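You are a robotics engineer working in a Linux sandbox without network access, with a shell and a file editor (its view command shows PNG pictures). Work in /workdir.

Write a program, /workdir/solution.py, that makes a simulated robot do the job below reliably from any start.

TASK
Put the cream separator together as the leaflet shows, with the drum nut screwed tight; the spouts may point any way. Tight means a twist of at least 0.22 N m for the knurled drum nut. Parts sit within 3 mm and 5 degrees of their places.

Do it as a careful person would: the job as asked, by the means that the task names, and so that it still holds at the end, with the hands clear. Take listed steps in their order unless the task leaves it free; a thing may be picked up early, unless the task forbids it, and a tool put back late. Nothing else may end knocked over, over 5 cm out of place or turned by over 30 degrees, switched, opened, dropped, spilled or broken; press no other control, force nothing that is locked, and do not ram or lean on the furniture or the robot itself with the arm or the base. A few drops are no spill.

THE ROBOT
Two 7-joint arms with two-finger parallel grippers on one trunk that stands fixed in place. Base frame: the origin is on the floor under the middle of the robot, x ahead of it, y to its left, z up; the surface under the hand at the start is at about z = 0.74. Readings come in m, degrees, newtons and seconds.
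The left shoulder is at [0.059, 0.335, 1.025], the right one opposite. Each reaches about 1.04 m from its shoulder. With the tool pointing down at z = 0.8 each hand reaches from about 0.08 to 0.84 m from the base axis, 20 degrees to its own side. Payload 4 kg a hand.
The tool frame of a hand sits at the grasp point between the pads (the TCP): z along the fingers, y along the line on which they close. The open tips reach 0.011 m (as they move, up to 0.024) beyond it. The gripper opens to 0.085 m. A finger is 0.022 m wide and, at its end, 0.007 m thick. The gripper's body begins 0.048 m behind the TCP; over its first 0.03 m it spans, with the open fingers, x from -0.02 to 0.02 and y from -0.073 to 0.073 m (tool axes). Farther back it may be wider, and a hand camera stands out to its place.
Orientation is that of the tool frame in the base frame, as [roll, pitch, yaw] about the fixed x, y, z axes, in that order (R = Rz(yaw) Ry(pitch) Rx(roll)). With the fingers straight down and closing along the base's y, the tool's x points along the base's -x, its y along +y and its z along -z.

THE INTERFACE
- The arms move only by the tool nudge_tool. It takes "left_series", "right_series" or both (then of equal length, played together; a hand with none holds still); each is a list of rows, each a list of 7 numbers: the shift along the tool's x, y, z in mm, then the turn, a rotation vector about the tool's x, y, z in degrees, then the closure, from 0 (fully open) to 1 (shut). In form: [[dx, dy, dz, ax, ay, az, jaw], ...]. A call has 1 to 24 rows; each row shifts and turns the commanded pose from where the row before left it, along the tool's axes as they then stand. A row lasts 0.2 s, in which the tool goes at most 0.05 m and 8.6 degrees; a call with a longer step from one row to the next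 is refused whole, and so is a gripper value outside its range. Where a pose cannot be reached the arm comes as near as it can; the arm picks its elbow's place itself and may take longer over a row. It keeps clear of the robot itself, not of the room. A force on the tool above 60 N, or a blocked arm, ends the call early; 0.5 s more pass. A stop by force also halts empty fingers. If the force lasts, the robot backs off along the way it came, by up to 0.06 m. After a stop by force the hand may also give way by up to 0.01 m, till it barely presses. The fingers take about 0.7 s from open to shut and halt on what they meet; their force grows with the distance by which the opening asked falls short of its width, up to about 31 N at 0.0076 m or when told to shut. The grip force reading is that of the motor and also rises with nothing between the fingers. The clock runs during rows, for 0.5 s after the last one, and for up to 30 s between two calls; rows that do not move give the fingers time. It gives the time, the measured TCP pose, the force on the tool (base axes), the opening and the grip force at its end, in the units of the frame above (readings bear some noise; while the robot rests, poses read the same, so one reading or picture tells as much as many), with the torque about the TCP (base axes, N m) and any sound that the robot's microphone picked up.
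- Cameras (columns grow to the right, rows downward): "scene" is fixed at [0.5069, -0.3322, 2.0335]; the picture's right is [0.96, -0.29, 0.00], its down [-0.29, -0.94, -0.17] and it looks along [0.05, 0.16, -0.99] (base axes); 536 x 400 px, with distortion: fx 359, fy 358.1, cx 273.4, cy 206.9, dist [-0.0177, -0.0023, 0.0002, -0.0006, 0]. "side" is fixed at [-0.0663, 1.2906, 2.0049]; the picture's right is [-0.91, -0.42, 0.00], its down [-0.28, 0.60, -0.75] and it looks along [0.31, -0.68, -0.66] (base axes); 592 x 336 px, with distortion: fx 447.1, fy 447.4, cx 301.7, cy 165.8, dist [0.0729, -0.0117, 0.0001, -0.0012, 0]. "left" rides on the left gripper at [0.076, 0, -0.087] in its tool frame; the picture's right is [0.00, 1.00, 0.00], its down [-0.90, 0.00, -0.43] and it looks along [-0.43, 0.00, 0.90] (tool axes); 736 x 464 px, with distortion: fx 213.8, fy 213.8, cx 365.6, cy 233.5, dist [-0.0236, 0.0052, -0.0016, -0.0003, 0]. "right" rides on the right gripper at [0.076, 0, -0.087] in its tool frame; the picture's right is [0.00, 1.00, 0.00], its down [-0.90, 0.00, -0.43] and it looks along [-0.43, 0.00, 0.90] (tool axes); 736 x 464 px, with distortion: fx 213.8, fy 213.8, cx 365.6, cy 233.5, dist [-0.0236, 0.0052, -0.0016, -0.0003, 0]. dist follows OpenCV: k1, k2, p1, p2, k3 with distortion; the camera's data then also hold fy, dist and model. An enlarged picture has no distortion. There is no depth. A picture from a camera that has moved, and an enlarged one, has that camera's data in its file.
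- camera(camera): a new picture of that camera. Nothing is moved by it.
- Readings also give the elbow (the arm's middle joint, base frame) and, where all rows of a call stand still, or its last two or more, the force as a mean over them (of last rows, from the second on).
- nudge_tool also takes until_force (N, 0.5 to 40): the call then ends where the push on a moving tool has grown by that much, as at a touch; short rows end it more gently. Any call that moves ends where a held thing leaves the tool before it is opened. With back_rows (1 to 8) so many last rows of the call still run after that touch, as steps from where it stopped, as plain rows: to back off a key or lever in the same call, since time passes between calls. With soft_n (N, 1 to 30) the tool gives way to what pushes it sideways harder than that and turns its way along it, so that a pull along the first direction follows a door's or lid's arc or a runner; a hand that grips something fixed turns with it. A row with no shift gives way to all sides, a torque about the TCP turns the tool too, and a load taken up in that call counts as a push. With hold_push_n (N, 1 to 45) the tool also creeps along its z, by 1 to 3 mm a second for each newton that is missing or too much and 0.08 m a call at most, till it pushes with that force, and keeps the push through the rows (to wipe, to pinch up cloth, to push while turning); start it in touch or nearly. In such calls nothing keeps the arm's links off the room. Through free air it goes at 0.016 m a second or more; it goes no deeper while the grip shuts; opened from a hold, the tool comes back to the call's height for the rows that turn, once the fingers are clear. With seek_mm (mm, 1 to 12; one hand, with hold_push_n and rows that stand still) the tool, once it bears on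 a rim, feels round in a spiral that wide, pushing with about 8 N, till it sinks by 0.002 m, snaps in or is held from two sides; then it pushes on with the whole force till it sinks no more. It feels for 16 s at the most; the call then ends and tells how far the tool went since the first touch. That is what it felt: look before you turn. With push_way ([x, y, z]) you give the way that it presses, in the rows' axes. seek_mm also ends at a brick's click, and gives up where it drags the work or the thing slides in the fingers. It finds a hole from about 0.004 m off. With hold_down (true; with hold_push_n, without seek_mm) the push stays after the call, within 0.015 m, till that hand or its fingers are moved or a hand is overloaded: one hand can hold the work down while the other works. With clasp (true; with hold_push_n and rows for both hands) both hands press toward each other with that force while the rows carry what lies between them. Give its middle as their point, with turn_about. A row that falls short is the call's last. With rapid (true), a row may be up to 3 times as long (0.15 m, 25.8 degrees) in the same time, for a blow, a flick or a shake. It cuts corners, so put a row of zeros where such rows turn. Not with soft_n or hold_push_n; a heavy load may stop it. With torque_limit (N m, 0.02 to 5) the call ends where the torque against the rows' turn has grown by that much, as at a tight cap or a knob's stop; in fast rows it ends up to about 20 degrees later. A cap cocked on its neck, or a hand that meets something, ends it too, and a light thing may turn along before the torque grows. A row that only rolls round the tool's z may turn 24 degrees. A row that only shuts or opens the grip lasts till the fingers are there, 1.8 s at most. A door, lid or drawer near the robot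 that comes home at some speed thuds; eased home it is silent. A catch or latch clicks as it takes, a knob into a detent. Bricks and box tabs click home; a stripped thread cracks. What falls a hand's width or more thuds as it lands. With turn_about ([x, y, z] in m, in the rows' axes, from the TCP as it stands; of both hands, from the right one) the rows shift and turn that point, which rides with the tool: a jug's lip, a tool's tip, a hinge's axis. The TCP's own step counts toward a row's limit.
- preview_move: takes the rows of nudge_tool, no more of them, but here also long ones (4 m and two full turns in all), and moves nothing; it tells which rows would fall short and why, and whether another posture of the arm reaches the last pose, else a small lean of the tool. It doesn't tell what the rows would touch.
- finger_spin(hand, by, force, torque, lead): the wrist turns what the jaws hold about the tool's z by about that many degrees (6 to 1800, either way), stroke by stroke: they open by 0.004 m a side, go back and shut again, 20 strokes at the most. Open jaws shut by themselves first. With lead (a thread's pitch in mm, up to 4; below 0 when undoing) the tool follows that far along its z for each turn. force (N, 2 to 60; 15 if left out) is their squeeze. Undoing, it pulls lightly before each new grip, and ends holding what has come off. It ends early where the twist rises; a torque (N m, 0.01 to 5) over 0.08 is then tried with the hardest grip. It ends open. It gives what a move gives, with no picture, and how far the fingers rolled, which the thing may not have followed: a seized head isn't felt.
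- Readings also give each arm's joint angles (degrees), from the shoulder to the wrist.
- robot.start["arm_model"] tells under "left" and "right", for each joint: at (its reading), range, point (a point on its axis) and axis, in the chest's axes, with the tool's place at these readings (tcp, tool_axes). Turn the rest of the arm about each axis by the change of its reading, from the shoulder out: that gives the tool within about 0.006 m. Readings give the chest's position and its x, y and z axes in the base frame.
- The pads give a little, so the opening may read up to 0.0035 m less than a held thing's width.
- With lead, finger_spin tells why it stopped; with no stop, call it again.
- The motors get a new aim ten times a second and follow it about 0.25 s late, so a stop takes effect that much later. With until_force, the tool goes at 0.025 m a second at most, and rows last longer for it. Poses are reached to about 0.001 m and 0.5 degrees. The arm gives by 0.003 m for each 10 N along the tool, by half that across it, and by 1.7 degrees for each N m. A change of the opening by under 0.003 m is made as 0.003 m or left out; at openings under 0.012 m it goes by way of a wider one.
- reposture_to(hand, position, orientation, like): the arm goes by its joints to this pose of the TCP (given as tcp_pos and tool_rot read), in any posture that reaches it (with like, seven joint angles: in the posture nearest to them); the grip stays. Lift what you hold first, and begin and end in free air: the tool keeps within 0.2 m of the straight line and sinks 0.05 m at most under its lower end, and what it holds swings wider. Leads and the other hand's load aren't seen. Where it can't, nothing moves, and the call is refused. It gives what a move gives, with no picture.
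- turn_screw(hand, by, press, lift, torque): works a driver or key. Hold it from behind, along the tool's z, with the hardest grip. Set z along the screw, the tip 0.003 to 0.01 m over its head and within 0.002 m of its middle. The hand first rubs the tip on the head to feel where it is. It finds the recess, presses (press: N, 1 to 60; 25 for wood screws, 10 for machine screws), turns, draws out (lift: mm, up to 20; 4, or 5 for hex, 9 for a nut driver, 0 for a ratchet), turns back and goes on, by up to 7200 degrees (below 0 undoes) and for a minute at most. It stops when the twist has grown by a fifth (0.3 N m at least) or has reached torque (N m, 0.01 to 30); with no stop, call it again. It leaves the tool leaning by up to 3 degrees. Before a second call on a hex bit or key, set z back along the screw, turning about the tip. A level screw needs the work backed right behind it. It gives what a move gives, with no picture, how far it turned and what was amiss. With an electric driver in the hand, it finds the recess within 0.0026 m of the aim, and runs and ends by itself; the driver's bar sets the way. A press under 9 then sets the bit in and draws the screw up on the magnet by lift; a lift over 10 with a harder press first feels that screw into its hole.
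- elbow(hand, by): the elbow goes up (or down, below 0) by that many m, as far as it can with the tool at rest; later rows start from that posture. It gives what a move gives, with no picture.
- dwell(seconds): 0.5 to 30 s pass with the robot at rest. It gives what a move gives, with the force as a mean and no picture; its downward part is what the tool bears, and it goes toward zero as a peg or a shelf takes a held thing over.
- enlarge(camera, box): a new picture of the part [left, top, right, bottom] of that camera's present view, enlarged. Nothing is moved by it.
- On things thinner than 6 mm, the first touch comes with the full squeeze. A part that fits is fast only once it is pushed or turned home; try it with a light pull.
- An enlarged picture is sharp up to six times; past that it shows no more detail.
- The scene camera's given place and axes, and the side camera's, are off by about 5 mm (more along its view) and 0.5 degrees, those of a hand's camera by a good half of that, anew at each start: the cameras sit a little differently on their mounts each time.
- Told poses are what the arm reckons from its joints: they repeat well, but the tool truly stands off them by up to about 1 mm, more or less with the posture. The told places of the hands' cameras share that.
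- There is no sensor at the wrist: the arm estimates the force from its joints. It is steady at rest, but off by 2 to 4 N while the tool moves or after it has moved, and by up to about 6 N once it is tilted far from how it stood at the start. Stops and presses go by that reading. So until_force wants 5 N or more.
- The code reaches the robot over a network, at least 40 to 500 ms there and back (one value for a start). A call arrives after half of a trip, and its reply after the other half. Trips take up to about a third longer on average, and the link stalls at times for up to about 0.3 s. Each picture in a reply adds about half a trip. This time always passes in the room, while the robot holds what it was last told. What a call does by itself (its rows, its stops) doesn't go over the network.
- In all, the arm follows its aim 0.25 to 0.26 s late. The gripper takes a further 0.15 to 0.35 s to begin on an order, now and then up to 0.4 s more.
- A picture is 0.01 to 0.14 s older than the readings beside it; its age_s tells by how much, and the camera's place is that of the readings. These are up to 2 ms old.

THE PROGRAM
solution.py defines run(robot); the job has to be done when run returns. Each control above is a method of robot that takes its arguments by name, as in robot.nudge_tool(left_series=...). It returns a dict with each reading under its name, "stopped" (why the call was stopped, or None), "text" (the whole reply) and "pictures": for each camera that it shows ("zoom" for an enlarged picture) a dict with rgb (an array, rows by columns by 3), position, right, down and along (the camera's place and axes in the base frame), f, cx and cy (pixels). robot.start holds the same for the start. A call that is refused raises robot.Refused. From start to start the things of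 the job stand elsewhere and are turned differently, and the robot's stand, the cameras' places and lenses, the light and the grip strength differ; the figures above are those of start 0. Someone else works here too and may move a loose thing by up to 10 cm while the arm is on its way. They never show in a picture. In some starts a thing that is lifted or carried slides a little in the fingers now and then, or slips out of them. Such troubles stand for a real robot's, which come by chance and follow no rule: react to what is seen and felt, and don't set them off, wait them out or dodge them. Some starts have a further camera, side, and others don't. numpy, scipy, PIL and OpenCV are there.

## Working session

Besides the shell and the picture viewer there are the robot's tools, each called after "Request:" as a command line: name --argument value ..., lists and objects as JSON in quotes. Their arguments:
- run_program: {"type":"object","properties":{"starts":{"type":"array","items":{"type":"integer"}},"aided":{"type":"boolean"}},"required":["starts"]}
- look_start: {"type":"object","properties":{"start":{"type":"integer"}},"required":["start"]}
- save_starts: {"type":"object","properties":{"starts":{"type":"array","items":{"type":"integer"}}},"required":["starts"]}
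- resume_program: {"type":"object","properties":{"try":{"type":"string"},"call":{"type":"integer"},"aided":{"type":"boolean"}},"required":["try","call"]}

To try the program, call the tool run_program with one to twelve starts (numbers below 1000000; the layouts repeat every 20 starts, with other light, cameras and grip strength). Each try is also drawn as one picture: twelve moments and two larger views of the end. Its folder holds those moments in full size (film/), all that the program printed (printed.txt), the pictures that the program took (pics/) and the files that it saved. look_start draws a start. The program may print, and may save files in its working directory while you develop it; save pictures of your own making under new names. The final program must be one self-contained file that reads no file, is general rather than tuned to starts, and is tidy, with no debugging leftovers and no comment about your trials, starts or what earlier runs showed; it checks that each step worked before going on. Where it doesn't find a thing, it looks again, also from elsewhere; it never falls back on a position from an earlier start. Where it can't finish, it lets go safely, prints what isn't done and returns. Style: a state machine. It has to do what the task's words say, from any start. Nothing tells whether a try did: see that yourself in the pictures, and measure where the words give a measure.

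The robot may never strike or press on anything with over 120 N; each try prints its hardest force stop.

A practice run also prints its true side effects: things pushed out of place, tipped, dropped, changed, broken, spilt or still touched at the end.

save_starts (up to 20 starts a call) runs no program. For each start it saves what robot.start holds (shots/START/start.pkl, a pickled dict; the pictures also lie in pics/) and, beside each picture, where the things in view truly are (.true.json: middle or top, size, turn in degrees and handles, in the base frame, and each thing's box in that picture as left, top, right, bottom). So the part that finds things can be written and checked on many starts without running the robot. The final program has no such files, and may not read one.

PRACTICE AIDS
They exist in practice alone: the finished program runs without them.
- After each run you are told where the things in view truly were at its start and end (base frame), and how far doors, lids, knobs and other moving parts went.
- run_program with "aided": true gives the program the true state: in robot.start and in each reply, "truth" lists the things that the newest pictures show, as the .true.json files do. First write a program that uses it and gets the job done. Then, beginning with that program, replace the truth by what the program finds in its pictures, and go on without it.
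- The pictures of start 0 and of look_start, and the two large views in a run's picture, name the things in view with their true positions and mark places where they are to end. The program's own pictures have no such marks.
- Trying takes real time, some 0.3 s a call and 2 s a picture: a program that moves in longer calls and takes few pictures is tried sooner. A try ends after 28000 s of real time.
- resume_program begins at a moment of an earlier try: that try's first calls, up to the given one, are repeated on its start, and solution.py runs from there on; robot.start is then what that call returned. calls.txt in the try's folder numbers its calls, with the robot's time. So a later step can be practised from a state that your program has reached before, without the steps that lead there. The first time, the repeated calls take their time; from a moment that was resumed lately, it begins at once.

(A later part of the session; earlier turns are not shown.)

```bash
cd /workdir && ls && wc -l src/* && cat src/10_geom.py src/15_shapes.py
```

```text
backup
dev
pics
runs
shots
solution.py
src
start0
    80 src/10_geom.py
   209 src/15_shapes.py
   219 src/20_arm.py
   199 src/30_vision.py
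   325 src/35_find.py
   369 src/40_plan.py
   725 src/50_job.py
  2126 total
"""Puts the cream separator together as its leaflet shows.

The hand cameras find every part by fitting its known circular edges. Each part is taken
with the hand, heading and lean that reach both it and the separator, is measured again in
the fingers, is lowered by touch, and is checked on its seat before the next one follows.
Lengths are in metres unless a table says millimetres; angles are in degrees.
"""
from contextlib import suppress
from copy import copy
from enum import Enum, auto
from functools import lru_cache
from itertools import product

import cv2
import numpy as np
from scipy.spatial import KDTree
from scipy.spatial.transform import Rotation

MM = 0.001
TABLE = 0.74
UP = np.array([0.0, 0.0, 1.0])
HANDS = ("left", "right")


class Trouble(Exception):
    """A step did not work; the message says how."""


# ---------------------------------------------------------------- rotations

def turn(vector):
    """Rotation matrix of a rotation vector given in degrees."""
    return Rotation.from_rotvec(np.radians(vector)).as_matrix()


def turn_vector(matrix):
    return np.degrees(Rotation.from_matrix(matrix).as_rotvec())


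def unit(v):
    return v / np.maximum(np.linalg.norm(v, axis=-1, keepdims=True), 1e-12)


def level(heading):
    """Horizontal unit vector(s) that point to a heading."""
    a = np.radians(heading)
    return np.stack([np.cos(a), np.sin(a), np.zeros_like(a)], axis=-1)


def heading_of(v):
    return np.degrees(np.arctan2(v[..., 1], v[..., 0]))


def wrap(angle):
    return (angle + 180.0) % 360.0 - 180.0


def attitude(heading, lean):
    """Tool axes with the camera side to `heading` and the fingers leaning that way."""
    heading, lean = np.broadcast_arrays(np.asarray(heading, float), np.radians(lean))
    out, lean = level(heading), lean[..., None]
    x = out * np.cos(lean) + UP * np.sin(lean)
    z = out * np.sin(lean) - UP * np.cos(lean)
    return np.stack([x, np.cross(z, x), z], axis=-1)


def tool_heading(axes):
    return heading_of(axes[..., 1]) + 90.0


def swing(start, end):
    """The shortest rotation that takes one unit vector to another."""
    axis = np.cross(start, end)
    return turn(unit(axis) * np.degrees(np.arctan2(np.linalg.norm(axis), start @ end)))


def signed_angle(a, b, axis):
    return np.degrees(np.arctan2((np.cross(a, b) * axis).sum(-1), (a * b).sum(-1)))


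# ---------------------------------------------------------------- the parts' shapes

def box_points(low, high, spacing):
    """Points on the faces of a box."""
    counts = np.ceil(np.subtract(high, low) / spacing).astype(int) + 1
    index = np.indices(counts).reshape(3, -1).T
    index = index[((index == 0) | (index == counts - 1)).any(axis=1)]
    return low + index / np.maximum(counts - 1, 1) * np.subtract(high, low)


def box_silhouette(box, camera):
    """The edges of a box between a face that a camera sees and one that it doesn't."""
    facing = np.array([camera < box[0], camera > box[1]])
    for along in range(3):
        a, b = (along + 1) % 3, (along + 2) % 3
        for side_a, side_b in np.ndindex(2, 2):
            if facing[side_a, a] != facing[side_b, b]:
                line = box * 0.85 + box[::-1] * 0.15
                line[:, a], line[:, b] = box[side_a, a], box[side_b, b]
                yield line


def ring(radius, height, count):
    around = level((np.arange(count) + 0.5) * 360.0 / count)
    return radius * around + height * UP, np.cross(UP, around)


class Shape:
    """A body that is round about its z axis, but for some boxes. All arguments are in mm.

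    outline: (radius, height) corners of its section; circles: its sharp round edges;
    flanks: smooth sides whose silhouettes show; boxes: (low, high) corners, whose silhouettes
    count if the body has no paint; paint: (radius, height, colour) of a face seen from above;
    low_circles and low_flanks count only for a camera that looks from the side or from below.
    """
    CELL = 0.5 * MM

    def __init__(self, name, outline=(), circles=(), flanks=(), boxes=(), paint=None,
                 low_circles=(), low_flanks=()):
        self.name, self.paint = name, paint
        self.outline = np.reshape(outline, (-1, 2)) * MM
        self.circles = np.reshape(circles, (-1, 2)) * MM
        self.flanks = np.reshape(flanks, (-1, 2, 2)) * MM
        self.all_circles = np.reshape([*circles, *low_circles], (-1, 2)) * MM
        self.all_flanks = np.reshape([*flanks, *low_flanks], (-1, 2, 2)) * MM
        self.boxes = np.reshape(boxes, (-1, 2, 3)) * MM
        self.radius, self.height = self.outline.max(axis=0, initial=0.0)
        self.section = np.zeros((int(self.height / self.CELL) + 3,
                                 int(self.radius / self.CELL) + 3), np.uint8)
        if len(outline):
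            cv2.fillPoly(self.section, [np.int32(np.round(self.outline / self.CELL)) + [0, 1]], 1)
            self.section = cv2.erode(self.section, np.ones((3, 3), np.uint8))
        self.cloud = self.surface(1.8 * MM)
        self.probe = self.surface(7 * MM)
        self.size = np.linalg.norm(self.probe, axis=1).max()

    def surface(self, spacing):
        points = [box_points(low, high, spacing) for low, high in self.boxes]
        for a, b in zip(self.outline, np.roll(self.outline, -1, axis=0)):
            for r, z in np.linspace(a, b, int(np.linalg.norm(b - a) / spacing) + 1, endpoint=False):
                points.append(ring(r, z, int(2 * np.pi * r / spacing) + 1)[0])
        return np.vstack(points)

    def resting_tilts(self):
        """The tilts at which the body touches a flat top along a long side of its hull."""
        hull = cv2.convexHull(np.float32([*self.outline, (0, 0), (0, self.height)]))[:, 0]
        sides = (np.roll(hull, -1, axis=0) - hull)[(hull + np.roll(hull, -1, axis=0))[:, 0] > 0]
        return np.round(abs(heading_of(sides[np.linalg.norm(sides, axis=1) > 11 * MM])), 1)

    def holds(self, points):
        """Which points lie inside the body."""
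        rows, columns = self.section.shape
        row = np.clip(points[..., 2] / self.CELL + 1.5, 0, rows - 1).astype(int)
        radius = np.hypot(points[..., 0], points[..., 1])
        inside = self.section[row, np.minimum(radius / self.CELL + 0.5, columns - 1).astype(int)] > 0
        for low, high in self.boxes:
            inside |= ((points > low + self.CELL) & (points < high - self.CELL)).all(axis=-1)
        return inside

    def edges(self, camera):
        """Points on the edges that a camera may see, and the edges' directions there."""
        above = unit(camera)[2] > 0.5
        circles, flanks = (self.circles, self.flanks) if above else (self.all_circles, self.all_flanks)
        pieces = [ring(r, z, int(np.clip(1.5 * r / MM + 12, 20, 80))) for r, z in circles]
        lines = [] if self.paint else [l for box in self.boxes for l in box_silhouette(box, camera)]
        for (r0, z0), (r1, z1) in flanks:
            cosine = (r0 + (r1 - r0) * (camera[2] - z0) / (z1 - z0)) / (np.hypot(*camera[:2]) + MM)
            if abs(cosine) < 0.9:
                apart = np.degrees(np.arccos(cosine)) * np.array([-1, 1])
                for out in level(heading_of(camera) + apart):
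                    lines.append((r0 * out + z0 * UP, r1 * out + z1 * UP))
        for a, b in lines:
            count = int(np.linalg.norm(b - a) / (3 * MM)) + 2
            pieces.append((np.linspace(a, b, count), np.tile(unit(b - a), (count, 1))))
        return np.vstack([p for p, _ in pieces]), np.vstack([d for _, d in pieces])


def spout(name, inside, circles, nozzle, paint):
    outline = [(54.5, 6), (54.5, 0), (58.5, 0), (58.5, 6), (64, 6), (64, 32), (61, 32), (60, 31), *inside]
    return Shape(name, outline, [(64, 32), (60, 31), *circles], paint=paint,
                 boxes=[((63, -13, 4), (64 + nozzle, 13, 24))], low_circles=[(64, 6), (54.5, 0.5)])


MOTOR = Shape("motor base",
              [(0, 0), (86, 0), (86, 14), (66, 80), (66, 112), (62, 112), (60, 110), (60, 86),
               (20, 86), (20, 90), (6, 90), (6, 98), (0, 98)],
              [(66, 112), (60, 110), (20, 90)], paint=(40, 86, "red"))
DRUM_BASE = Shape("drum base", [(0, 0), (40, 0), (40, 12), (8, 12), (8, 90), (6, 93), (0, 93)],
                  [(40, 12), (6, 93)], [((8, 20), (8, 76))], paint=(26, 12, "grey"),
                  low_circles=[(40, 0.7)])
DISTRIBUTOR = Shape("distributor",
                    [(10.5, 0), (28, 0), (28, 1), (16, 16), (12, 16), (12, 55), (10.3, 57), (8.5, 57),
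                     (8.5, 2)],
                    [(28, 1), (16, 16), (8.5, 57)], [((12, 20), (12, 52))], paint=(22, 8, "brass"),
                    low_circles=[(10.5, 0), (8.5, 2)], low_flanks=[((27, 2.3), (17, 14.8))])
HOLLOW_CONE = [(12.6, 13.3), (15.2, 13.3), (25.9, 0), (29, 0), (29, 0.8)]
DISC = Shape("cone disc", [*HOLLOW_CONE, (16.7, 16), (12.6, 16)],
             [(29, 0.8), (16.7, 16), (12.6, 16)], paint=(14.7, 16, "grey"),
             low_circles=[(16.8, 13.2), (12.6, 13.3)], low_flanks=[((28, 2), (17.7, 14.8))])
PARTING_CONE = Shape("parting cone", [*HOLLOW_CONE, (17.2, 15.5), (17.2, 27), (12.6, 27)],
                     [(29, 0.8), (17, 26.7), (12.6, 27)], paint=(15, 27, "blue"),
                     low_circles=[(16.8, 13.2), (12.6, 13.3)],
                     low_flanks=[((28, 2), (18, 14.5)), ((17.2, 17), (17.2, 25))])
HOOD = Shape("drum hood",
             [(34.5, 0), (37.5, 0), (37.5, 38), (20.5, 58), (21.6, 59), (21.6, 68), (8.6, 68),
              (8.6, 55), (18, 55), (34.5, 36)],
             [(21.6, 67.5), (8.6, 68)], [((37.5, 4), (37.5, 34))], paint=(15, 68, "grey"),
             low_circles=[(37.5, 0), (34.5, 0)], low_flanks=[((36, 39.8), (22, 56.2))])
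NUT = Shape("drum nut", [(10, 0), (17, 0), (17, 16), (8.4, 16), (8.4, 1.7)],
            [(16.7, 16), (8.4, 16)], paint=(12.5, 16, "brass"),
            low_circles=[(16.7, 0), (10, 0), (8.4, 1.7)], low_flanks=[((16.8, 2), (16.8, 14))])
SKIM_SPOUT = spout("skim spout", [(60, 9), (44, 9), (44, 28.4), (40.8, 28.4), (40.8, 6)],
                   [(44, 28.4), (40.8, 28.4)], 61, (62.3, 32, "grey"))
CREAM_SPOUT = spout("cream spout", [(60, 10), (48.5, 10), (31, 28.6), (27.7, 28.4), (45, 6)],
                    [(27.7, 28.4)], 46, (40, 20, "yellow"))
CHAMBER = Shape("float chamber",
                [(54.5, 0), (58.5, 0), (58.5, 6), (64, 6), (64, 68), (61, 68), (60, 67), (60, 35.4),
                 (30.7, 35.4), (30.7, 40), (27, 39), (27, 35.4), (4.8, 35.4), (4.8, 31.5), (54.5, 31.5)],
                [(64, 68), (60, 67), (30.7, 40), (4.8, 35.4)], paint=(16, 35.4, "grey"),
                low_circles=[(64, 6), (54.5, 0.5), (4.8, 31.5)], low_flanks=[((64, 9), (64, 65))])
FLOAT = Shape("float", [(0, 0), (24, 0), (26, 2), (26, 18), (24, 20), (0, 20)],
              [(26, 18), (26, 2)], paint=(14, 20, "orange"), low_flanks=[((26, 4), (26, 16))])
BOWL = Shape("bowl",
             [(7.5, 0), (58.5, 0), (58.5, 6), (64, 6), (64, 15), (100, 62), (100, 102), (96, 102),
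              (96, 62), (58, 12), (12, 12), (12, 25), (7.5, 25)],
             [(100, 102), (96, 102), (7.5, 25)], paint=(98, 102, "grey"))
TAP = Shape("tap",
            [(0, 0), (5, 0), (7.2, 5), (7.2, 17.3), (12, 17.3), (12, 21.4), (4.2, 21.4), (4.2, 104), (0, 104)],
            [(11.9, 17.3), (11.9, 21.4), (5, 0)], [((4.2, 28), (4.2, 100)), ((7.2, 6), (7.2, 16))],
            [((-5.8, -20.9, 103.5), (5.8, 20.9, 121.3))])
STAND = Shape("stand", [(0, 0), (30, 0), (30, 6), (15.5, 6), (15.5, 26), (8.5, 26), (8.5, 6), (0, 6)],
              [(30, 6), (15.5, 26), (8.5, 26)], paint=(23, 6, "wood"))
PEG = Shape("peg", [(0, 0), (14.5, 0), (14.5, 36), (11.4, 36), (11.4, 41), (0, 41)], [(11, 41), (14.5, 36)],
            boxes=[((-38, -38, 0), (38, 38, 10))], paint=(5, 41, "wood"))
LEAFLET = Shape("leaflet", boxes=[((-4, -214, 0), (2, 214, 330))])
NOZZLES = {shape: Shape("nozzle", boxes=shape.boxes / MM) for shape in (SKIM_SPOUT, CREAM_SPOUT)}
PEG_SHELF, PEG_PITCH, TAP_MIDDLE = 23 * MM, 88 * MM, 60.5 * MM

# The leaflet's steps: each part, and the height in mm over the table at which its foot ends.
STEPS = [(MOTOR, 0), (DRUM_BASE, 90), (DISTRIBUTOR, 101.5), *[(DISC, 104 + 3.85 * k) for k in range(8)],
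         (PARTING_CONE, 134.8), (HOOD, 101.3), (NUT, 169.1), (SKIM_SPOUT, 106), (CREAM_SPOUT, 131.8),
         (CHAMBER, 158), (FLOAT, 194), (BOWL, 220), (TAP, 227.7)]
ORDER = [shape for shape, _ in STEPS]


class Thing:
    """A shape at a place; `axes` turns the shape's own axes into the base frame."""

    def __init__(self, shape, place, axes=None):
        self.shape, self.place = shape, np.array(place, float)
        self.axes = np.eye(3) if axes is None else axes

    def to_base(self, points):
        return self.place + points @ self.axes.T

    def to_own(self, points):
        return (points - self.place) @ self.axes

    def carried(self, place, axes):
        """The thing in the base frame, if it is given in a frame that stands at this pose."""
        return Thing(self.shape, place + axes @ self.place, axes @ self.axes)

    def seen_from(self, place, axes):
        return Thing(self.shape, (self.place - place) @ axes, axes.T @ self.axes)

    def turned(self, rotation):
        """The thing after a rotation about its middle."""
        return Thing(self.shape, self.middle + rotation @ (self.place - self.middle), rotation @ self.axes)

    def flipped(self):
        return self.turned(turn(180 * self.axes[:, 0]))

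    @property
    def middle(self):
        return self.to_base(self.shape.height / 2 * UP)

    @property
    def lowest(self):
        return self.to_base(self.shape.cloud)[:, 2].min()

    @property
    def tilt(self):
        return float(np.degrees(np.arccos(np.clip(self.axes[2, 2], -1, 1))))


def apart(a, b):
    return float(np.linalg.norm((a.place - b.place)[:2]))
```

```bash
cd /workdir && cat src/20_arm.py
```

```text
# ---------------------------------------------------------------- the arms

UPPER_ARM, FOREARM, WRIST_TO_TCP = 0.4208, 0.3143, 0.3095
FULL_OPENING = 0.085
CAMERA_PLACE = np.array([0.0763, 0.0, -0.0867])
CAMERA_AXES = np.array([[0.0, 1.0, 0.0], [-0.9026, 0.0, -0.4305], [-0.4305, 0.0, 0.9026]])


def tip_reach(opening):
    """How far the finger tips reach beyond the TCP."""
    return np.sqrt(0.057 ** 2 - (opening / 2 - 0.006) ** 2) - 0.033


def hand_boxes(opening):
    """Boxes, in the tool frame, round the pads, the gripper's front, and all that is behind it."""
    half, tip = opening / 2 / MM, tip_reach(opening) / MM

    def both_sides(*boxes):
        return [((x0, min(s * y0, s * y1), z0), (x1, max(s * y0, s * y1), z1))
                for (x0, y0, z0), (x1, y1, z1) in boxes for s in (1, -1)]

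    pads = both_sides(((-11, half, tip - 7), (11, half + 7, tip)),
                      ((-11, half, tip - 38), (11, half + 13, tip - 7)))
    front = both_sides(((-14, half + 2, tip - 48), (14, half + 22, tip - 38)),
                       ((-19, half, tip - 68), (19, half + 32, tip - 48)))
    front.append(((-20, -40, -70), (20, 40, -48)))
    back = [((-20, -70, -95), (20, 70, -62)), ((-38, -38, -150), (38, 38, -84)),
            ((-55, -20, -120), (-38, 20, -84)), ((38, -13, -120), (98, 13, -83)),
            ((38, -45, -165), (78, 45, -136))]
    return [np.array(boxes) * MM for boxes in (pads, front, back)]


def hand_touches(points, opening, margin):
    """Whether any of some points, given in the tool frame, comes within a margin of the hand."""
    points = np.reshape(points, (-1, 3))
    return any(((points > low - margin) & (points < high + margin)).all(axis=1).any()
               for low, high in np.vstack(hand_boxes(opening)))


@lru_cache(maxsize=64)
def hand_points(opening):
    """Points on the pads, and points on the rest of the hand and the wrist."""
    pads, front, back = hand_boxes(opening)
    wrist = [ring(0.04 if z > -0.26 else 0.055, z, 12)[0] for z in np.arange(-0.36, -0.15, 0.02)]
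    return (np.vstack([box_points(*box, 0.007) for box in pads]),
            np.vstack([box_points(*box, 0.015) for box in (*front, *back)] + wrist))


def line(start, end, step=0.045, angle=8.0):
    """Evenly spaced poses from start (left out) to end."""
    (p0, a0), (p1, a1) = start, end
    rotation = turn_vector(a0.T @ a1)
    count = int(np.ceil(max(np.linalg.norm(p1 - p0) / step, np.linalg.norm(rotation) / angle, 1e-6)))
    share = np.arange(1, count + 1)[:, None] / count
    return list(zip(p0 + share * (p1 - p0), a0 @ turn(share * rotation)))


class Arm:
    """One arm: its readings, what it can reach, and its moves."""

    def __init__(self, robot, readings, side):
        self.robot, self.readings, self.side = robot, readings, side
        self.outward = 1.0 if side == "left" else -1.0
        model = robot.start["arm_model"][side]
        self.shoulder = np.add(model["point"][1], robot.start["chest position"])
        self.opening, self.load = FULL_OPENING, None
        self.mount, self.offset, self.wood = np.zeros(6), np.zeros(3), None
        self.lens = robot.start["pictures"][side]

    def read(self, name):
        return np.array(self.readings[f"{self.side}_{name}"], float)

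    @property
    def place(self):
        return self.read("tcp_pos") + self.offset

    @property
    def axes(self):
        return Rotation.from_euler("xyz", self.read("tool_rot"), degrees=True).as_matrix()

    @property
    def width(self):
        return float(self.read("grip_width"))

    @property
    def held(self):
        """The load, as a thing in the base frame."""
        return self.load.carried(self.place, self.axes)

    def body(self, load):
        """Points on the hand and on a load in it, in the tool frame."""
        loads = [load.to_base(load.shape.probe)] if load else []
        return np.vstack([*hand_points(self.opening), *hand_points(self.width), *loads])

    def limbs(self, wrist):
        """The elbow's axis and the forearm's direction for places of the wrist, with the elbow up."""
        reach = np.linalg.norm(wrist - self.shoulder, axis=-1, keepdims=True)
        out = (wrist - self.shoulder) / reach
        hinge = unit(np.cross(UP, out))
        run = (UPPER_ARM ** 2 - FOREARM ** 2 + reach ** 2) / (2 * reach)
        rise = np.sqrt(np.maximum(UPPER_ARM ** 2 - run ** 2, 0.0))
        return hinge, unit((reach - run) * out - rise * np.cross(out, hinge))

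    def posture(self, place, axes):
        """The wrist's place and its three angles at poses of the tool."""
        along = axes[..., 2]
        wrist = place - WRIST_TO_TCP * along
        hinge, forearm = self.limbs(wrist)
        pivot = unit(np.cross(forearm, along))
        bend = np.degrees(np.arccos(np.clip((forearm * along).sum(-1), -1, 1)))
        return wrist, signed_angle(hinge, pivot, forearm), bend, signed_angle(-pivot, axes[..., 1], along)

    def poses(self, wrists, angles):
        """The tool's poses at places and angles of the wrist."""
        def turned(vectors, about, by):
            return (turn(about * by[:, None]) @ vectors[..., None])[..., 0]

        hinge, forearm = self.limbs(wrists)
        pivot = turned(hinge, forearm, angles[:, 0])
        along = turned(forearm, pivot, angles[:, 1])
        across = turned(-pivot, along, angles[:, 2])
        return wrists + WRIST_TO_TCP * along, np.stack([np.cross(across, along), across, along], axis=-1)

    def forearm(self, place, axes):
        """Points on the middle line of the forearm."""
        wrist = place - WRIST_TO_TCP * axes[..., 2]
        return wrist[..., None, :] - np.linspace(0, FOREARM, 8)[:, None] * self.limbs(wrist)[1][..., None, :]

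    def ease(self, place, axes):
        """Room that poses leave to the arm's limits: below 0 none, from 1 on plenty."""
        wrist, twist, bend, roll = self.posture(place, axes)
        reach = np.linalg.norm(wrist - self.shoulder, axis=-1)
        return np.min([(0.728 - reach) / 0.035, (reach - 0.27) / 0.06, (113 - bend) / 12,
                       (bend - 14) / 20, (125 - abs(twist)) / 40, (160 - abs(roll)) / 50,
                       (wrist[..., 0] - 0.17) / 0.08], axis=0)

    def row(self, shift=(0, 0, 0), rotation=(0, 0, 0)):
        closure = np.clip(1 - self.opening / FULL_OPENING, 0, 1)
        return [float(v) for v in (*np.divide(shift, MM), *rotation, closure)]

    def rows(self, poses):
        p0, a0, rows = self.place, self.axes, []
        for p1, a1 in poses:
            rows.append(self.row(a0.T @ (p1 - p0), turn_vector(a0.T @ a1)))
            p0, a0 = p1, a1
        return rows

    def call(self, control, **arguments):
        reply = getattr(self.robot, control)(**arguments)
        self.readings.update(reply)
        return reply

    def play(self, rows, **options):
        """Runs rows; returns why they were stopped, or None."""
        for first in range(0, len(rows), 24):
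            series = {f"{self.side}_series": rows[first:first + 24]}
            stopped = self.call("nudge_tool", **series, **options)["stopped"]
            if stopped:
                return stopped
        return None

    def move(self, *waypoints, step=0.045, **options):
        """Goes through (place, axes) waypoints; returns why it was stopped, or None."""
        poses, last = [], (self.place, self.axes)
        for waypoint in waypoints:
            poses += line(last, waypoint, step)
            last = waypoint
        return self.play(self.rows(poses), **options)

    def grip(self, opening):
        self.opening = opening
        self.play([self.row()])

    def is_at(self, place, axes, distance, angle):
        return (np.linalg.norm(place - self.place) < distance
                and np.linalg.norm(turn_vector(self.axes.T @ axes)) < angle)

    def repose(self, place, axes):
        """Goes to a pose by the joints, in the posture with the elbow up."""
        wrist, twist, bend, roll = self.posture(place, axes)
        span = wrist - self.shoulder
        reach = np.linalg.norm(span)
        raised = np.arccos(np.clip((UPPER_ARM ** 2 + reach ** 2 - FOREARM ** 2) / (2 * UPPER_ARM * reach), -1, 1))
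        flexed = np.arccos(np.clip((reach ** 2 - UPPER_ARM ** 2 - FOREARM ** 2) / (2 * UPPER_ARM * FOREARM), -1, 1))
        like = [-self.outward * heading_of(span), np.degrees(np.arccos(span[2] / reach) - raised), 0.0,
                np.degrees(flexed), self.outward * twist, bend, self.outward * roll]
        self.call("reposture_to", hand=self.side, position=place.tolist(), like=[float(a) for a in like],
                  orientation=Rotation.from_matrix(axes).as_euler("xyz", degrees=True).tolist())

    def look(self, points=None):
        """An enlarged view that takes in some points, or else all that lies ahead of the fingers."""
        size = np.array(self.lens["rgb"].shape[1::-1])
        if points is None:
            box = [0.213 * size[0], 0, 0.787 * size[0], 0.574 * size[1]]
        else:
            seen = ((points - self.place) @ self.axes - CAMERA_PLACE) @ CAMERA_AXES.T
            pixels = self.lens["f"] * seen[:, :2] / np.maximum(seen[:, 2:], 0.02)
            pixels = np.clip(pixels + [self.lens["cx"], self.lens["cy"]], 0, size)
            low, high = pixels.min(axis=0), pixels.max(axis=0)
            half = size / 2 * np.clip(((high - low + 24) / size).max(), 1 / 4.5, 1.0)
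            middle = np.clip((low + high) / 2, half, size - half)
            box = [*(middle - half), *(middle + half)]
        picture = self.robot.enlarge(camera=self.side, box=[int(round(v)) for v in box])["pictures"]["zoom"]
        # The picture's own pose is newer than the readings, and the one that sightings refer to.
        axes = np.array([picture[name] for name in ("right", "down", "along")]).T @ CAMERA_AXES
        self.readings[f"{self.side}_tool_rot"] = Rotation.from_matrix(axes).as_euler("xyz", degrees=True)
        self.offset += picture["position"] - self.axes @ CAMERA_PLACE - self.place
        pads, front, _ = hand_boxes(self.width)
        return View(picture, self, [self.place + box_points(low - MM, high + MM, 1.0) @ self.axes.T
                                    for low, high in (*pads, *front)])

    def swivel(self):
        """How far the elbow has swung from its highest place."""
        out = unit(self.place - WRIST_TO_TCP * self.axes[:, 2] - self.shoulder)
        elbow = self.read("elbow") - self.shoulder
        top, elbow = UP - out * out[2], elbow - out * (out @ elbow)
        return float(signed_angle(top, elbow, out))
```

```bash
cd /workdir && cat src/40_plan.py
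```

```text
# ---------------------------------------------------------------- planning

class Terrain:
    """The heights of what stands on the table, the walls behind and beside it, and the other hand."""
    CELL = 2 * MM
    CORNER = np.array([-0.1, -1.1])

    def __init__(self, things, walls, hand=None):
        self.heights, self.grown = np.full((750, 1000), TABLE, np.float32), {}
        for thing in things:
            cloud = thing.to_base(thing.shape.cloud)
            np.maximum.at(self.heights, self.cells(cloud), np.float32(cloud[:, 2]))
        self.walls, self.hand = walls, None if hand is None else KDTree(hand)

    def cells(self, points):
        cells = np.int32((points[..., :2] - self.CORNER) / self.CELL)
        return np.clip(cells[..., 0], 0, 749), np.clip(cells[..., 1], 0, 999)

    def lack(self, points, beside, below):
        """By how much each set of points must rise to keep these margins, given in mm."""
        if beside not in self.grown:
            size = 2 * round(beside * MM / self.CELL) + 1
            form = cv2.MORPH_ELLIPSE if size < 20 else cv2.MORPH_RECT
            self.grown[beside] = cv2.dilate(self.heights, cv2.getStructuringElement(form, (size, size)))
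        return (self.grown[beside][self.cells(points)] + below * MM - points[..., 2]).max(axis=-1)

    def barred(self, points):
        """Which sets of points reach into a wall or close to the other hand."""
        barred = ((points[..., 0] > self.walls[0]) | (points[..., 1] < self.walls[1])).any(axis=-1)
        if self.hand is not None:
            gaps = self.hand.query(points[..., ::5, :], distance_upper_bound=0.025)[0]
            barred |= np.isfinite(gaps).any(axis=-1)
        return barred


def posed(points, places, axes):
    return places[..., None, :] + points @ np.swapaxes(axes, -1, -2)


def burden(arm, terrain, places, axes, openings, headroom, drop=0.0):
    """How awkward tool poses are (infinitely so if impossible), and by how much they must rise.

    The pads are at the first opening and the rest at the second. The arm has to reach
    `headroom` higher as well, and a pose may rise by `drop` to come clear.
    """
    ease = np.minimum(arm.ease(places, axes), arm.ease(places + headroom * UP, axes))
    cost, rise, near = np.full(len(places), np.inf), np.zeros(len(places)), ease > 0
    if near.any():
        pads = posed(hand_points(openings[0])[0], places[near], axes[near])
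        body = posed(hand_points(openings[1])[1], places[near], axes[near])
        forearm = terrain.lack(arm.forearm(places[near], axes[near]), 45, 60)
        lack = np.max([terrain.lack(pads, 2, 1), terrain.lack(body, 4, 3), forearm], axis=0).clip(0)
        tight = 0.4 * (terrain.lack(pads, 8, 1) > lack + MM) + 0.8 * (terrain.lack(body, 14, 9) > lack)
        roll = arm.posture(places[near], axes[near])[3]
        value = tight + 40 * lack + 3 * (1 - np.minimum(ease[near], 1)) ** 2 + (roll / 130) ** 2
        cost[near] = np.where((lack > drop + 0.3 * MM) | terrain.barred(body), np.inf, value)
        rise[near] = lack
    return cost, rise


class Grip:
    """How a shape is taken. All arguments are in mm.

    The pads close to `width` on the point at `height`, which is on the axis or else on the wall
    at radius `rim`. They reach up to `depth` past that point but stay above `floor`, and open
    by `gap` to come and go. The part may be let go up to `drop` over its seat. From `entry`
    over its seat on, it has to be lined up exactly. A soft part is pressed in by `squeeze` only.
    On the seat the hand must be free to turn by `sweep` degrees to both sides. A part that is
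    pinched by a sloping wall tips by `cock` degrees.
    """

    def __init__(self, width, height, depth, gap, floor=None, entry=0, rim=0, drop=0, squeeze=99,
                 sweep=0, cock=0):
        self.width, self.height, self.depth, self.entry, self.rim, self.drop = (
            np.array([width, height, depth, entry, rim, drop]) * MM)
        self.floor = None if floor is None else floor * MM
        self.opening = min((width + gap) * MM, FULL_OPENING)
        self.closed, self.sweep, self.cock = max(width - squeeze, 0) * MM, sweep, cock
        self.loose = min(self.opening, self.width + 10 * MM)

    def fits(self, reading):
        """Whether an opening reads as it does on the part; the pads give a little."""
        return max(self.width - 4.5 * MM, self.width / 2) < reading < self.width + 2.5 * MM

    def loads(self, shape):
        """The ways to hold a shape: its pose in the tool frame, and the tool's lean from its axis.

        A grip without a floor may be made from any side on which the open hand is clear.
        """
        leans = range(-165, 181, 15) if self.floor is None else (0, 10, 20, 30, 40, 50, 58, -10, -20)
        for lean, side in product(leans, (-1, 1) if self.rim else (0,)):
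            axes, angle, depth = attitude(0, lean), np.radians(abs(lean)), self.depth
            if self.floor is not None:
                depth = min(depth, (self.height - self.floor - 0.011 * np.sin(angle)) / np.cos(angle))
            place = self.height * UP + side * self.rim * axes[:, 1] + (depth - tip_reach(self.width)) * axes[:, 2]
            load = Thing(shape, np.zeros(3)).seen_from(place, axes)
            if depth >= 2.5 * MM and (self.floor is not None or not hand_touches(
                    load.to_base(shape.cloud), self.opening, 0.4 * MM)):
                yield load, lean

    def closed_on(self, load):
        """Where a load is once the fingers have closed."""
        pivot = load.to_base((self.height - self.depth) * UP) * [1, 0.5, 1]
        rotation = turn([np.sign(-load.place[1]) * self.cock, 0, 0])
        return Thing(load.shape, pivot + rotation @ (load.place - pivot), rotation @ load.axes)


GRIPS = {
    DRUM_BASE: Grip(16, height=62, depth=16, gap=24, floor=40, entry=9, sweep=45),
    DISTRIBUTOR: Grip(23, height=38, depth=15, gap=20, floor=20, entry=83),
    DISC: Grip(57, height=0.5, depth=6, gap=16, floor=-11, entry=42, drop=30),
    PARTING_CONE: Grip(33.5, height=23, depth=7, gap=18, floor=14, entry=26, squeeze=5),
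    HOOD: Grip(75, height=33, depth=8, gap=10, floor=18, entry=18),
    NUT: Grip(33.5, height=12, depth=10, gap=18, floor=3, entry=14, sweep=45),
    SKIM_SPOUT: Grip(4.5, height=29, depth=8, gap=8.5, floor=19, entry=7, rim=62.5),
    CREAM_SPOUT: Grip(4.5, height=28, depth=12, gap=9.5, floor=13, entry=7, rim=62),
    CHAMBER: Grip(4.5, height=61, depth=14, gap=14, floor=42, entry=7, rim=62),
    FLOAT: Grip(52, height=14, depth=8, gap=16, floor=4, entry=6, drop=4),
    BOWL: Grip(4.5, height=89, depth=16, gap=20, floor=66, entry=7, rim=98),
    TAP: Grip(42, height=112.4, depth=0, gap=18, entry=18),
}
STEM_GRIPS = [Grip(8.4, height, depth=0, gap=14) for height in (36, 46, 56, 68, 80, 88)]
# Further grips, for parts that have fallen.
RESCUE_GRIPS = {
    DRUM_BASE: [Grip(16, height=33, depth=12, gap=24), Grip(16, height=76, depth=8, gap=24)],
    DISTRIBUTOR: [Grip(23, height=28, depth=8, gap=20), Grip(23, height=50, depth=7, gap=20)],
    DISC: [Grip(57, height=0.5, depth=6, gap=16), Grip(10, height=16, depth=5, gap=11, rim=14, drop=30, cock=23)],
    PARTING_CONE: [Grip(57, height=0.5, depth=6, gap=16, squeeze=5), Grip(33.5, height=23, depth=6, gap=18, squeeze=5)],
    HOOD: [Grip(75, height=14, depth=8, gap=10)],
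    NUT: [Grip(33.5, height=8, depth=4, gap=18)],
    SKIM_SPOUT: [Grip(4.5, height=1.5, depth=3, gap=10, rim=56.5)],
    CREAM_SPOUT: [Grip(4.5, height=1.5, depth=3, gap=10, rim=56.5)],
    CHAMBER: [Grip(9.5, height=12, depth=6, gap=14, rim=59.3)],
    FLOAT: [Grip(52, height=10, depth=5, gap=16)],
    BOWL: [],
}
HEADINGS = np.arange(-180.0, 180.0, 5.0)
RETREAT = 0.09  # How far a hand keeps back before and after a handover.
HANDOVER = 6.0  # About what a handover costs.


class Move:
    """A way to handle a part; `load` is the part's pose in the tool frame.

    It ends on the part's seat with the tool's axes as `put`, or with the part at `spot`. That is
    in the air if the other hand takes the part over there for the move `onward`. With neither
    of the two, the end is chosen once the part is in the hand.
    """

    def __init__(self, cost, arm, grip, load, put=None, spot=None, onward=None):
        self.cost, self.arm, self.grip, self.load = cost, arm, grip, load
        self.put, self.spot, self.onward = put, spot, onward


def cheapest(moves):
    """The possible ones of some moves, the least awkward first."""
    return sorted((move for move in moves if np.isfinite(move.cost)), key=lambda move: move.cost)


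def holding(thing, load):
    """The tool's pose at which a load is where a thing is."""
    axes = thing.axes @ load.axes.T
    return thing.place - axes @ load.place, axes


def seat_burden(arm, load, axes, goal, terrain, top):
    grip = GRIPS[load.shape]
    return burden(arm, terrain, goal - axes @ load.place, axes, (grip.width + 4 * MM, grip.loose),
                  top + 0.015 - goal[2], grip.drop)[0]


def take_burden(arm, part, grip, load, lean, terrain):
    """The tool's places and axes all round a part for a way of holding it, and their burdens."""
    axes = part.axes @ attitude(HEADINGS, lean)
    places, cost = part.place - axes @ load.place, np.full(len(axes), np.inf)
    level_jaws = (abs(axes[:, 2, 1]) < 0.22) & (axes[:, 2, 2] < -0.4)
    cost[level_jaws] = burden(arm, terrain, places[level_jaws], axes[level_jaws], (grip.opening,) * 2, 0.08)[0]
    return places, axes, cost + 4 * abs(axes[:, 2, 1])


def seating_moves(arm, part, goal, terrains, top):
    """For each way of holding a part, the best move that brings it straight to its seat."""
    grip = GRIPS[part.shape]
    for load, lean in grip.loads(part.shape):
        places, axes, take = take_burden(arm, part, grip, load, lean, terrains[0])
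        if np.isinf(take).all():
            continue
        ends, span = attitude(HEADINGS, lean), grip.sweep // 5
        put = seat_burden(arm, load, ends, goal, terrains[1], top)
        put = np.max([np.roll(put, k) for k in range(-span, span + 1)], axis=0)
        total = take[:, None] + put + abs(wrap(tool_heading(axes)[:, None] - HEADINGS)) / 400
        first, second = np.unravel_index(total.argmin(), total.shape)
        yield Move(total[first, second] + abs(lean) / 50 + 0.3 * (lean < 0), arm, grip,
                   part.seen_from(places[first], axes[first]), ends[second])


def all_loads(shape):
    return [(grip, load, lean) for grip in (GRIPS[shape], *RESCUE_GRIPS[shape]) for load, lean in grip.loads(shape)]


def pick_ups(arm, part, terrain):
    """For each way of holding a part, however it lies, the best move that only picks it up."""
    for grip, load, lean in all_loads(part.shape):
        places, axes, cost = take_burden(arm, part, grip, load, lean, terrain)
        best = cost.argmin()
        yield Move(cost[best] + 3 * (1 + axes[best, 2, 2]) + bool(grip.cock), arm, grip,
                   part.seen_from(places[best], axes[best]))


def free_places(shape, terrain):
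    """Places on the table with room for an upright shape."""
    middles = np.mgrid[0.38:0.72:0.03, -0.5:0.38:0.03].reshape(2, -1).T
    places = np.c_[middles, np.full(len(middles), TABLE)]
    points = shape.probe[np.hypot(*shape.probe[:, :2].T) < shape.radius + MM]
    return places[terrain.lack(places[:, None] + points, 25, 0) < 2 * MM]


class Stands:
    """Upright poses in which a part can be left, each with the cost of going on from there."""

    def __init__(self, spots, terrain):
        poses = [(cost, Thing(spot.shape, spot.place, turn(heading * UP)))
                 for cost, spot in spots for heading in HEADINGS[::3]]
        poses = [(cost, thing) for cost, thing in poses if thing.shape not in NOZZLES
                 or terrain.lack(thing.to_base(thing.shape.probe), 12, 0) < 2 * MM]
        self.costs, self.things, self.terrain = [c for c, _ in poses], [t for _, t in poses], terrain

    def move(self, arm, grip, load):
        """The best move that leaves a load standing."""
        if not self.things:
            return Move(np.inf, arm, grip, load)
        axes = np.array([thing.axes for thing in self.things]) @ load.axes.T
        places = np.array([thing.place for thing in self.things]) - axes @ load.place
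        cost = self.costs + 2 * (1 + axes[:, 2, 2]) + burden(
            arm, self.terrain, places, axes, (grip.width + 4 * MM, grip.opening), 0.06, grip.drop)[0]
        return Move(cost.min(), arm, grip, load, spot=self.things[cost.argmin()])


def passes_by(grip, load, other_grip, other_load):
    """Whether an open hand comes to its load along its fingers, clear of that and of the other hand."""
    place, axes = holding(load, other_load)
    other = place + np.vstack(hand_points(other_grip.width)) @ axes.T
    backs = np.array([0, 0.01, 0.02, 0.035, 0.05, 0.07])[:, None, None] * UP
    return not (hand_touches(other + backs, grip.opening, 3 * MM)
                or hand_touches(load.to_base(load.shape.probe) + backs, grip.opening, 0.4 * MM))


def handovers(giver, taker, grip, load, stands):
    """Moves that pass a load in the air to the other hand, which can then leave it standing."""
    random, terrain = np.random.default_rng(0), stands.terrain
    axes = Rotation.from_quat(random.normal(size=(6000, 4))).as_matrix()
    places = random.uniform([0.38, -0.2, 0.88], [0.66, 0.2, 1.15], (6000, 3))

    def ease(arm, places, axes):
        return np.min([arm.ease(places, axes), arm.ease(places - RETREAT * axes[..., 2], axes),
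                       0.6 - 3 * arm.outward * axes[:, 1, 2], np.ones(len(axes))], axis=0)

    def clear(points, places, axes):
        return terrain.lack(posed(points[::7], places, axes), 20, 40) < 0

    easy = ease(giver, places, axes) > 0.5
    easy[easy] = clear(giver.body(load), places[easy], axes[easy])
    places, axes = places[easy], axes[easy]
    cost = 3 * (1 - ease(giver, places, axes)) + 3 * (places[:, 2] - TABLE)
    for other_grip, other_load, _ in all_loads(load.shape):
        onward = stands.move(taker, other_grip, other_load)
        for azimuth in range(0, 360, 15) if np.isfinite(onward.cost) and not other_grip.cock else ():
            turned = Thing(load.shape, other_load.place, other_load.axes @ turn(azimuth * UP))
            shift, rotation = holding(load, turned)
            if rotation[2, 2] > 0.3 or not (passes_by(other_grip, turned, grip, load)
                                            and passes_by(grip, load, other_grip, turned)):
                continue
            ends, end_axes = places + axes @ shift, axes @ rotation
            room = ease(taker, ends, end_axes)
            usable = room > 0.3
            usable[usable] = clear(taker.body(None), ends[usable], end_axes[usable])
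            total = np.where(usable, cost + 3 * (1 - room), np.inf) + onward.cost + rotation[2, 2]
            for best in np.argsort(total)[:2]:
                yield Move(total[best], giver, grip, load, spot=load.carried(places[best], axes[best]),
                           onward=Move(onward.cost, taker, other_grip, turned))


def tap_load(grip, heading, lean):
    """The lying tap in a tool that has it between the pads; heading 0 is toward the tip."""
    tap, axes, slant = lying_tap((0, 0), 0), attitude(heading, lean), np.sin(np.radians(lean))
    tips = tap.to_base(grip.height * UP) + 0.0105 * slant * level(heading)
    tips[2] = TABLE + 2 * MM + 0.011 * abs(slant)
    return tap.seen_from(tips - tip_reach(grip.width) * axes[:, 2], axes)


def tap_moves(arms, tap, goal, terrains):
    """Moves that stand the tap in its socket, or else first lay it down where that can be done.

    The first terrain is the present one, the second the one in which the bowl is on.
    """
    middles = np.mgrid[0.42:0.74:0.04, -0.48:0.4:0.04].reshape(2, -1).T
    spots = [lying_tap(middle, heading) for middle in middles for heading in range(-120, 121, 15)]
    lack = terrains[0].lack(np.array([spot.to_base(TAP.probe) for spot in spots]), 30, 0)
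    taps = [tap] + [spot for spot, rise in zip(spots, lack) if rise < 2 * MM]
    places, turns = np.array([t.place for t in taps]), np.array([t.axes for t in taps])

    def costs(arm, terrain, grip, load, which=slice(None)):
        axes = turns[which] @ load.axes.T
        return burden(arm, terrain, places[which] - axes @ load.place, axes, (grip.opening,) * 2, 0.06)[0]

    onward, grip = np.full(len(taps), np.inf), GRIPS[TAP]
    for arm, lean in product(arms, (45, 50, 55)):
        load, axes = tap_load(grip, 0, lean), attitude(HEADINGS, lean - 93)
        put = seat_burden(arm, load, axes, goal, terrains[1], goal[2] + 0.11)
        total = costs(arm, terrains[1], grip, load) + put.min()
        onward = np.minimum(onward, total)
        yield Move(total[0], arm, grip, load, axes[put.argmin()])
    onward += np.linalg.norm(places - tap.place, axis=1)
    good = 1 + np.argsort(onward[1:])[:300]
    for arm, grip, heading, lean in product(arms, STEM_GRIPS, (0, 180), range(-24, 49, 12)):
        load = tap_load(grip, heading, lean)
        take = costs(arm, terrains[0], grip, load, [0])[0]
        if len(good) and np.isfinite(take):
            total = take + costs(arm, terrains[0], grip, load, good) + onward[good] + abs(lean) / 50
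            yield Move(total.min() + 1.5, arm, grip, load, spot=taps[good[total.argmin()]])


def arch(arm, terrain, points, start, end, bulge):
    """Tool poses from over one pose to over another, as low as keeps the hand's points clear.

    The wrist's angles change evenly on the way, so that it meets none of their limits.
    `bulge` takes the wrist aside (x, y) and bends it (twist, bend) in the middle of the way.
    """
    def need(places, turns):
        return places[:, 2] + np.maximum(terrain.lack(posed(points, places, turns), 14, 14),
                                         terrain.lack(arm.forearm(places, turns), 45, 65))

    ends, end_axes = np.array([start[0], end[0]]), np.array([start[1], end[1]])
    wrists, *angles = arm.posture(ends, end_axes)
    length = max(np.linalg.norm(wrists[1] - wrists[0]), np.linalg.norm(ends[1] - ends[0]))
    count = int((length + 2 * np.linalg.norm(bulge[:2])) / 0.04
                + (abs(np.diff(angles)).max() + 2 * np.linalg.norm(bulge[2:])) / 12) + 2
    hump = np.sin(np.linspace(0, np.pi, count))[:, None]
    wrists = np.linspace(*wrists, count) + hump * [*bulge[:2], 0]
    out = (wrists - arm.shoulder) * [1, 1, 0]
    radii = np.linalg.norm(out, axis=1, keepdims=True)
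    wrists += unit(out) * np.maximum(min(radii[0, 0], radii[-1, 0], 0.3) - radii, 0)
    for _ in range(3):
        angles = np.transpose(arm.posture(wrists[[0, -1]] + WRIST_TO_TCP * end_axes[..., 2], end_axes)[1:])
        places, turns = arm.poses(wrists, np.linspace(*angles, count) + hump * [*bulge[2:], 0])
        needs, between = need(places, turns), (places[1:] + places[:-1]) / 2
        steps = np.max([needs[:-1], needs[1:], need(between, turns[1:]), need(between, turns[:-1])], axis=0)
        needs = np.max([np.r_[steps, 0], np.r_[0, steps], places[:, 2]], axis=0)
        needs = np.minimum(np.maximum.accumulate(needs), np.maximum.accumulate(needs[::-1])[::-1])
        wrists[:, 2] += needs - places[:, 2]
        places[:, 2] = needs
    return places, turns


def route(arm, terrain, start, end, load):
    """Waypoints of an arch that the arm can follow with a load, or None if there is none."""
    points = arm.body(load)
    ends = min(arm.ease(*start), arm.ease(*end))
    random, best = np.random.default_rng(0), (-np.inf, np.zeros(4), None)
    for number in range(90):
        bulge = random.normal(size=4) * [0.1, 0.14, 25, 20] * min(number, 1)
        bulge = bulge if number < 45 else best[1] + bulge / 3
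        places, turns = arch(arm, terrain, points, start, end, bulge)
        ease = arm.ease(places, turns).min() - terrain.barred(posed(points, places[1:-1], turns[1:-1])).any()
        best = max(best, (ease, bulge, list(zip(places, turns))), key=lambda option: option[0])
        if ease > min(0.3, ends - 0.1):
            break
    return best[2] if best[0] > min(-0.05, ends - 0.1) else None
```

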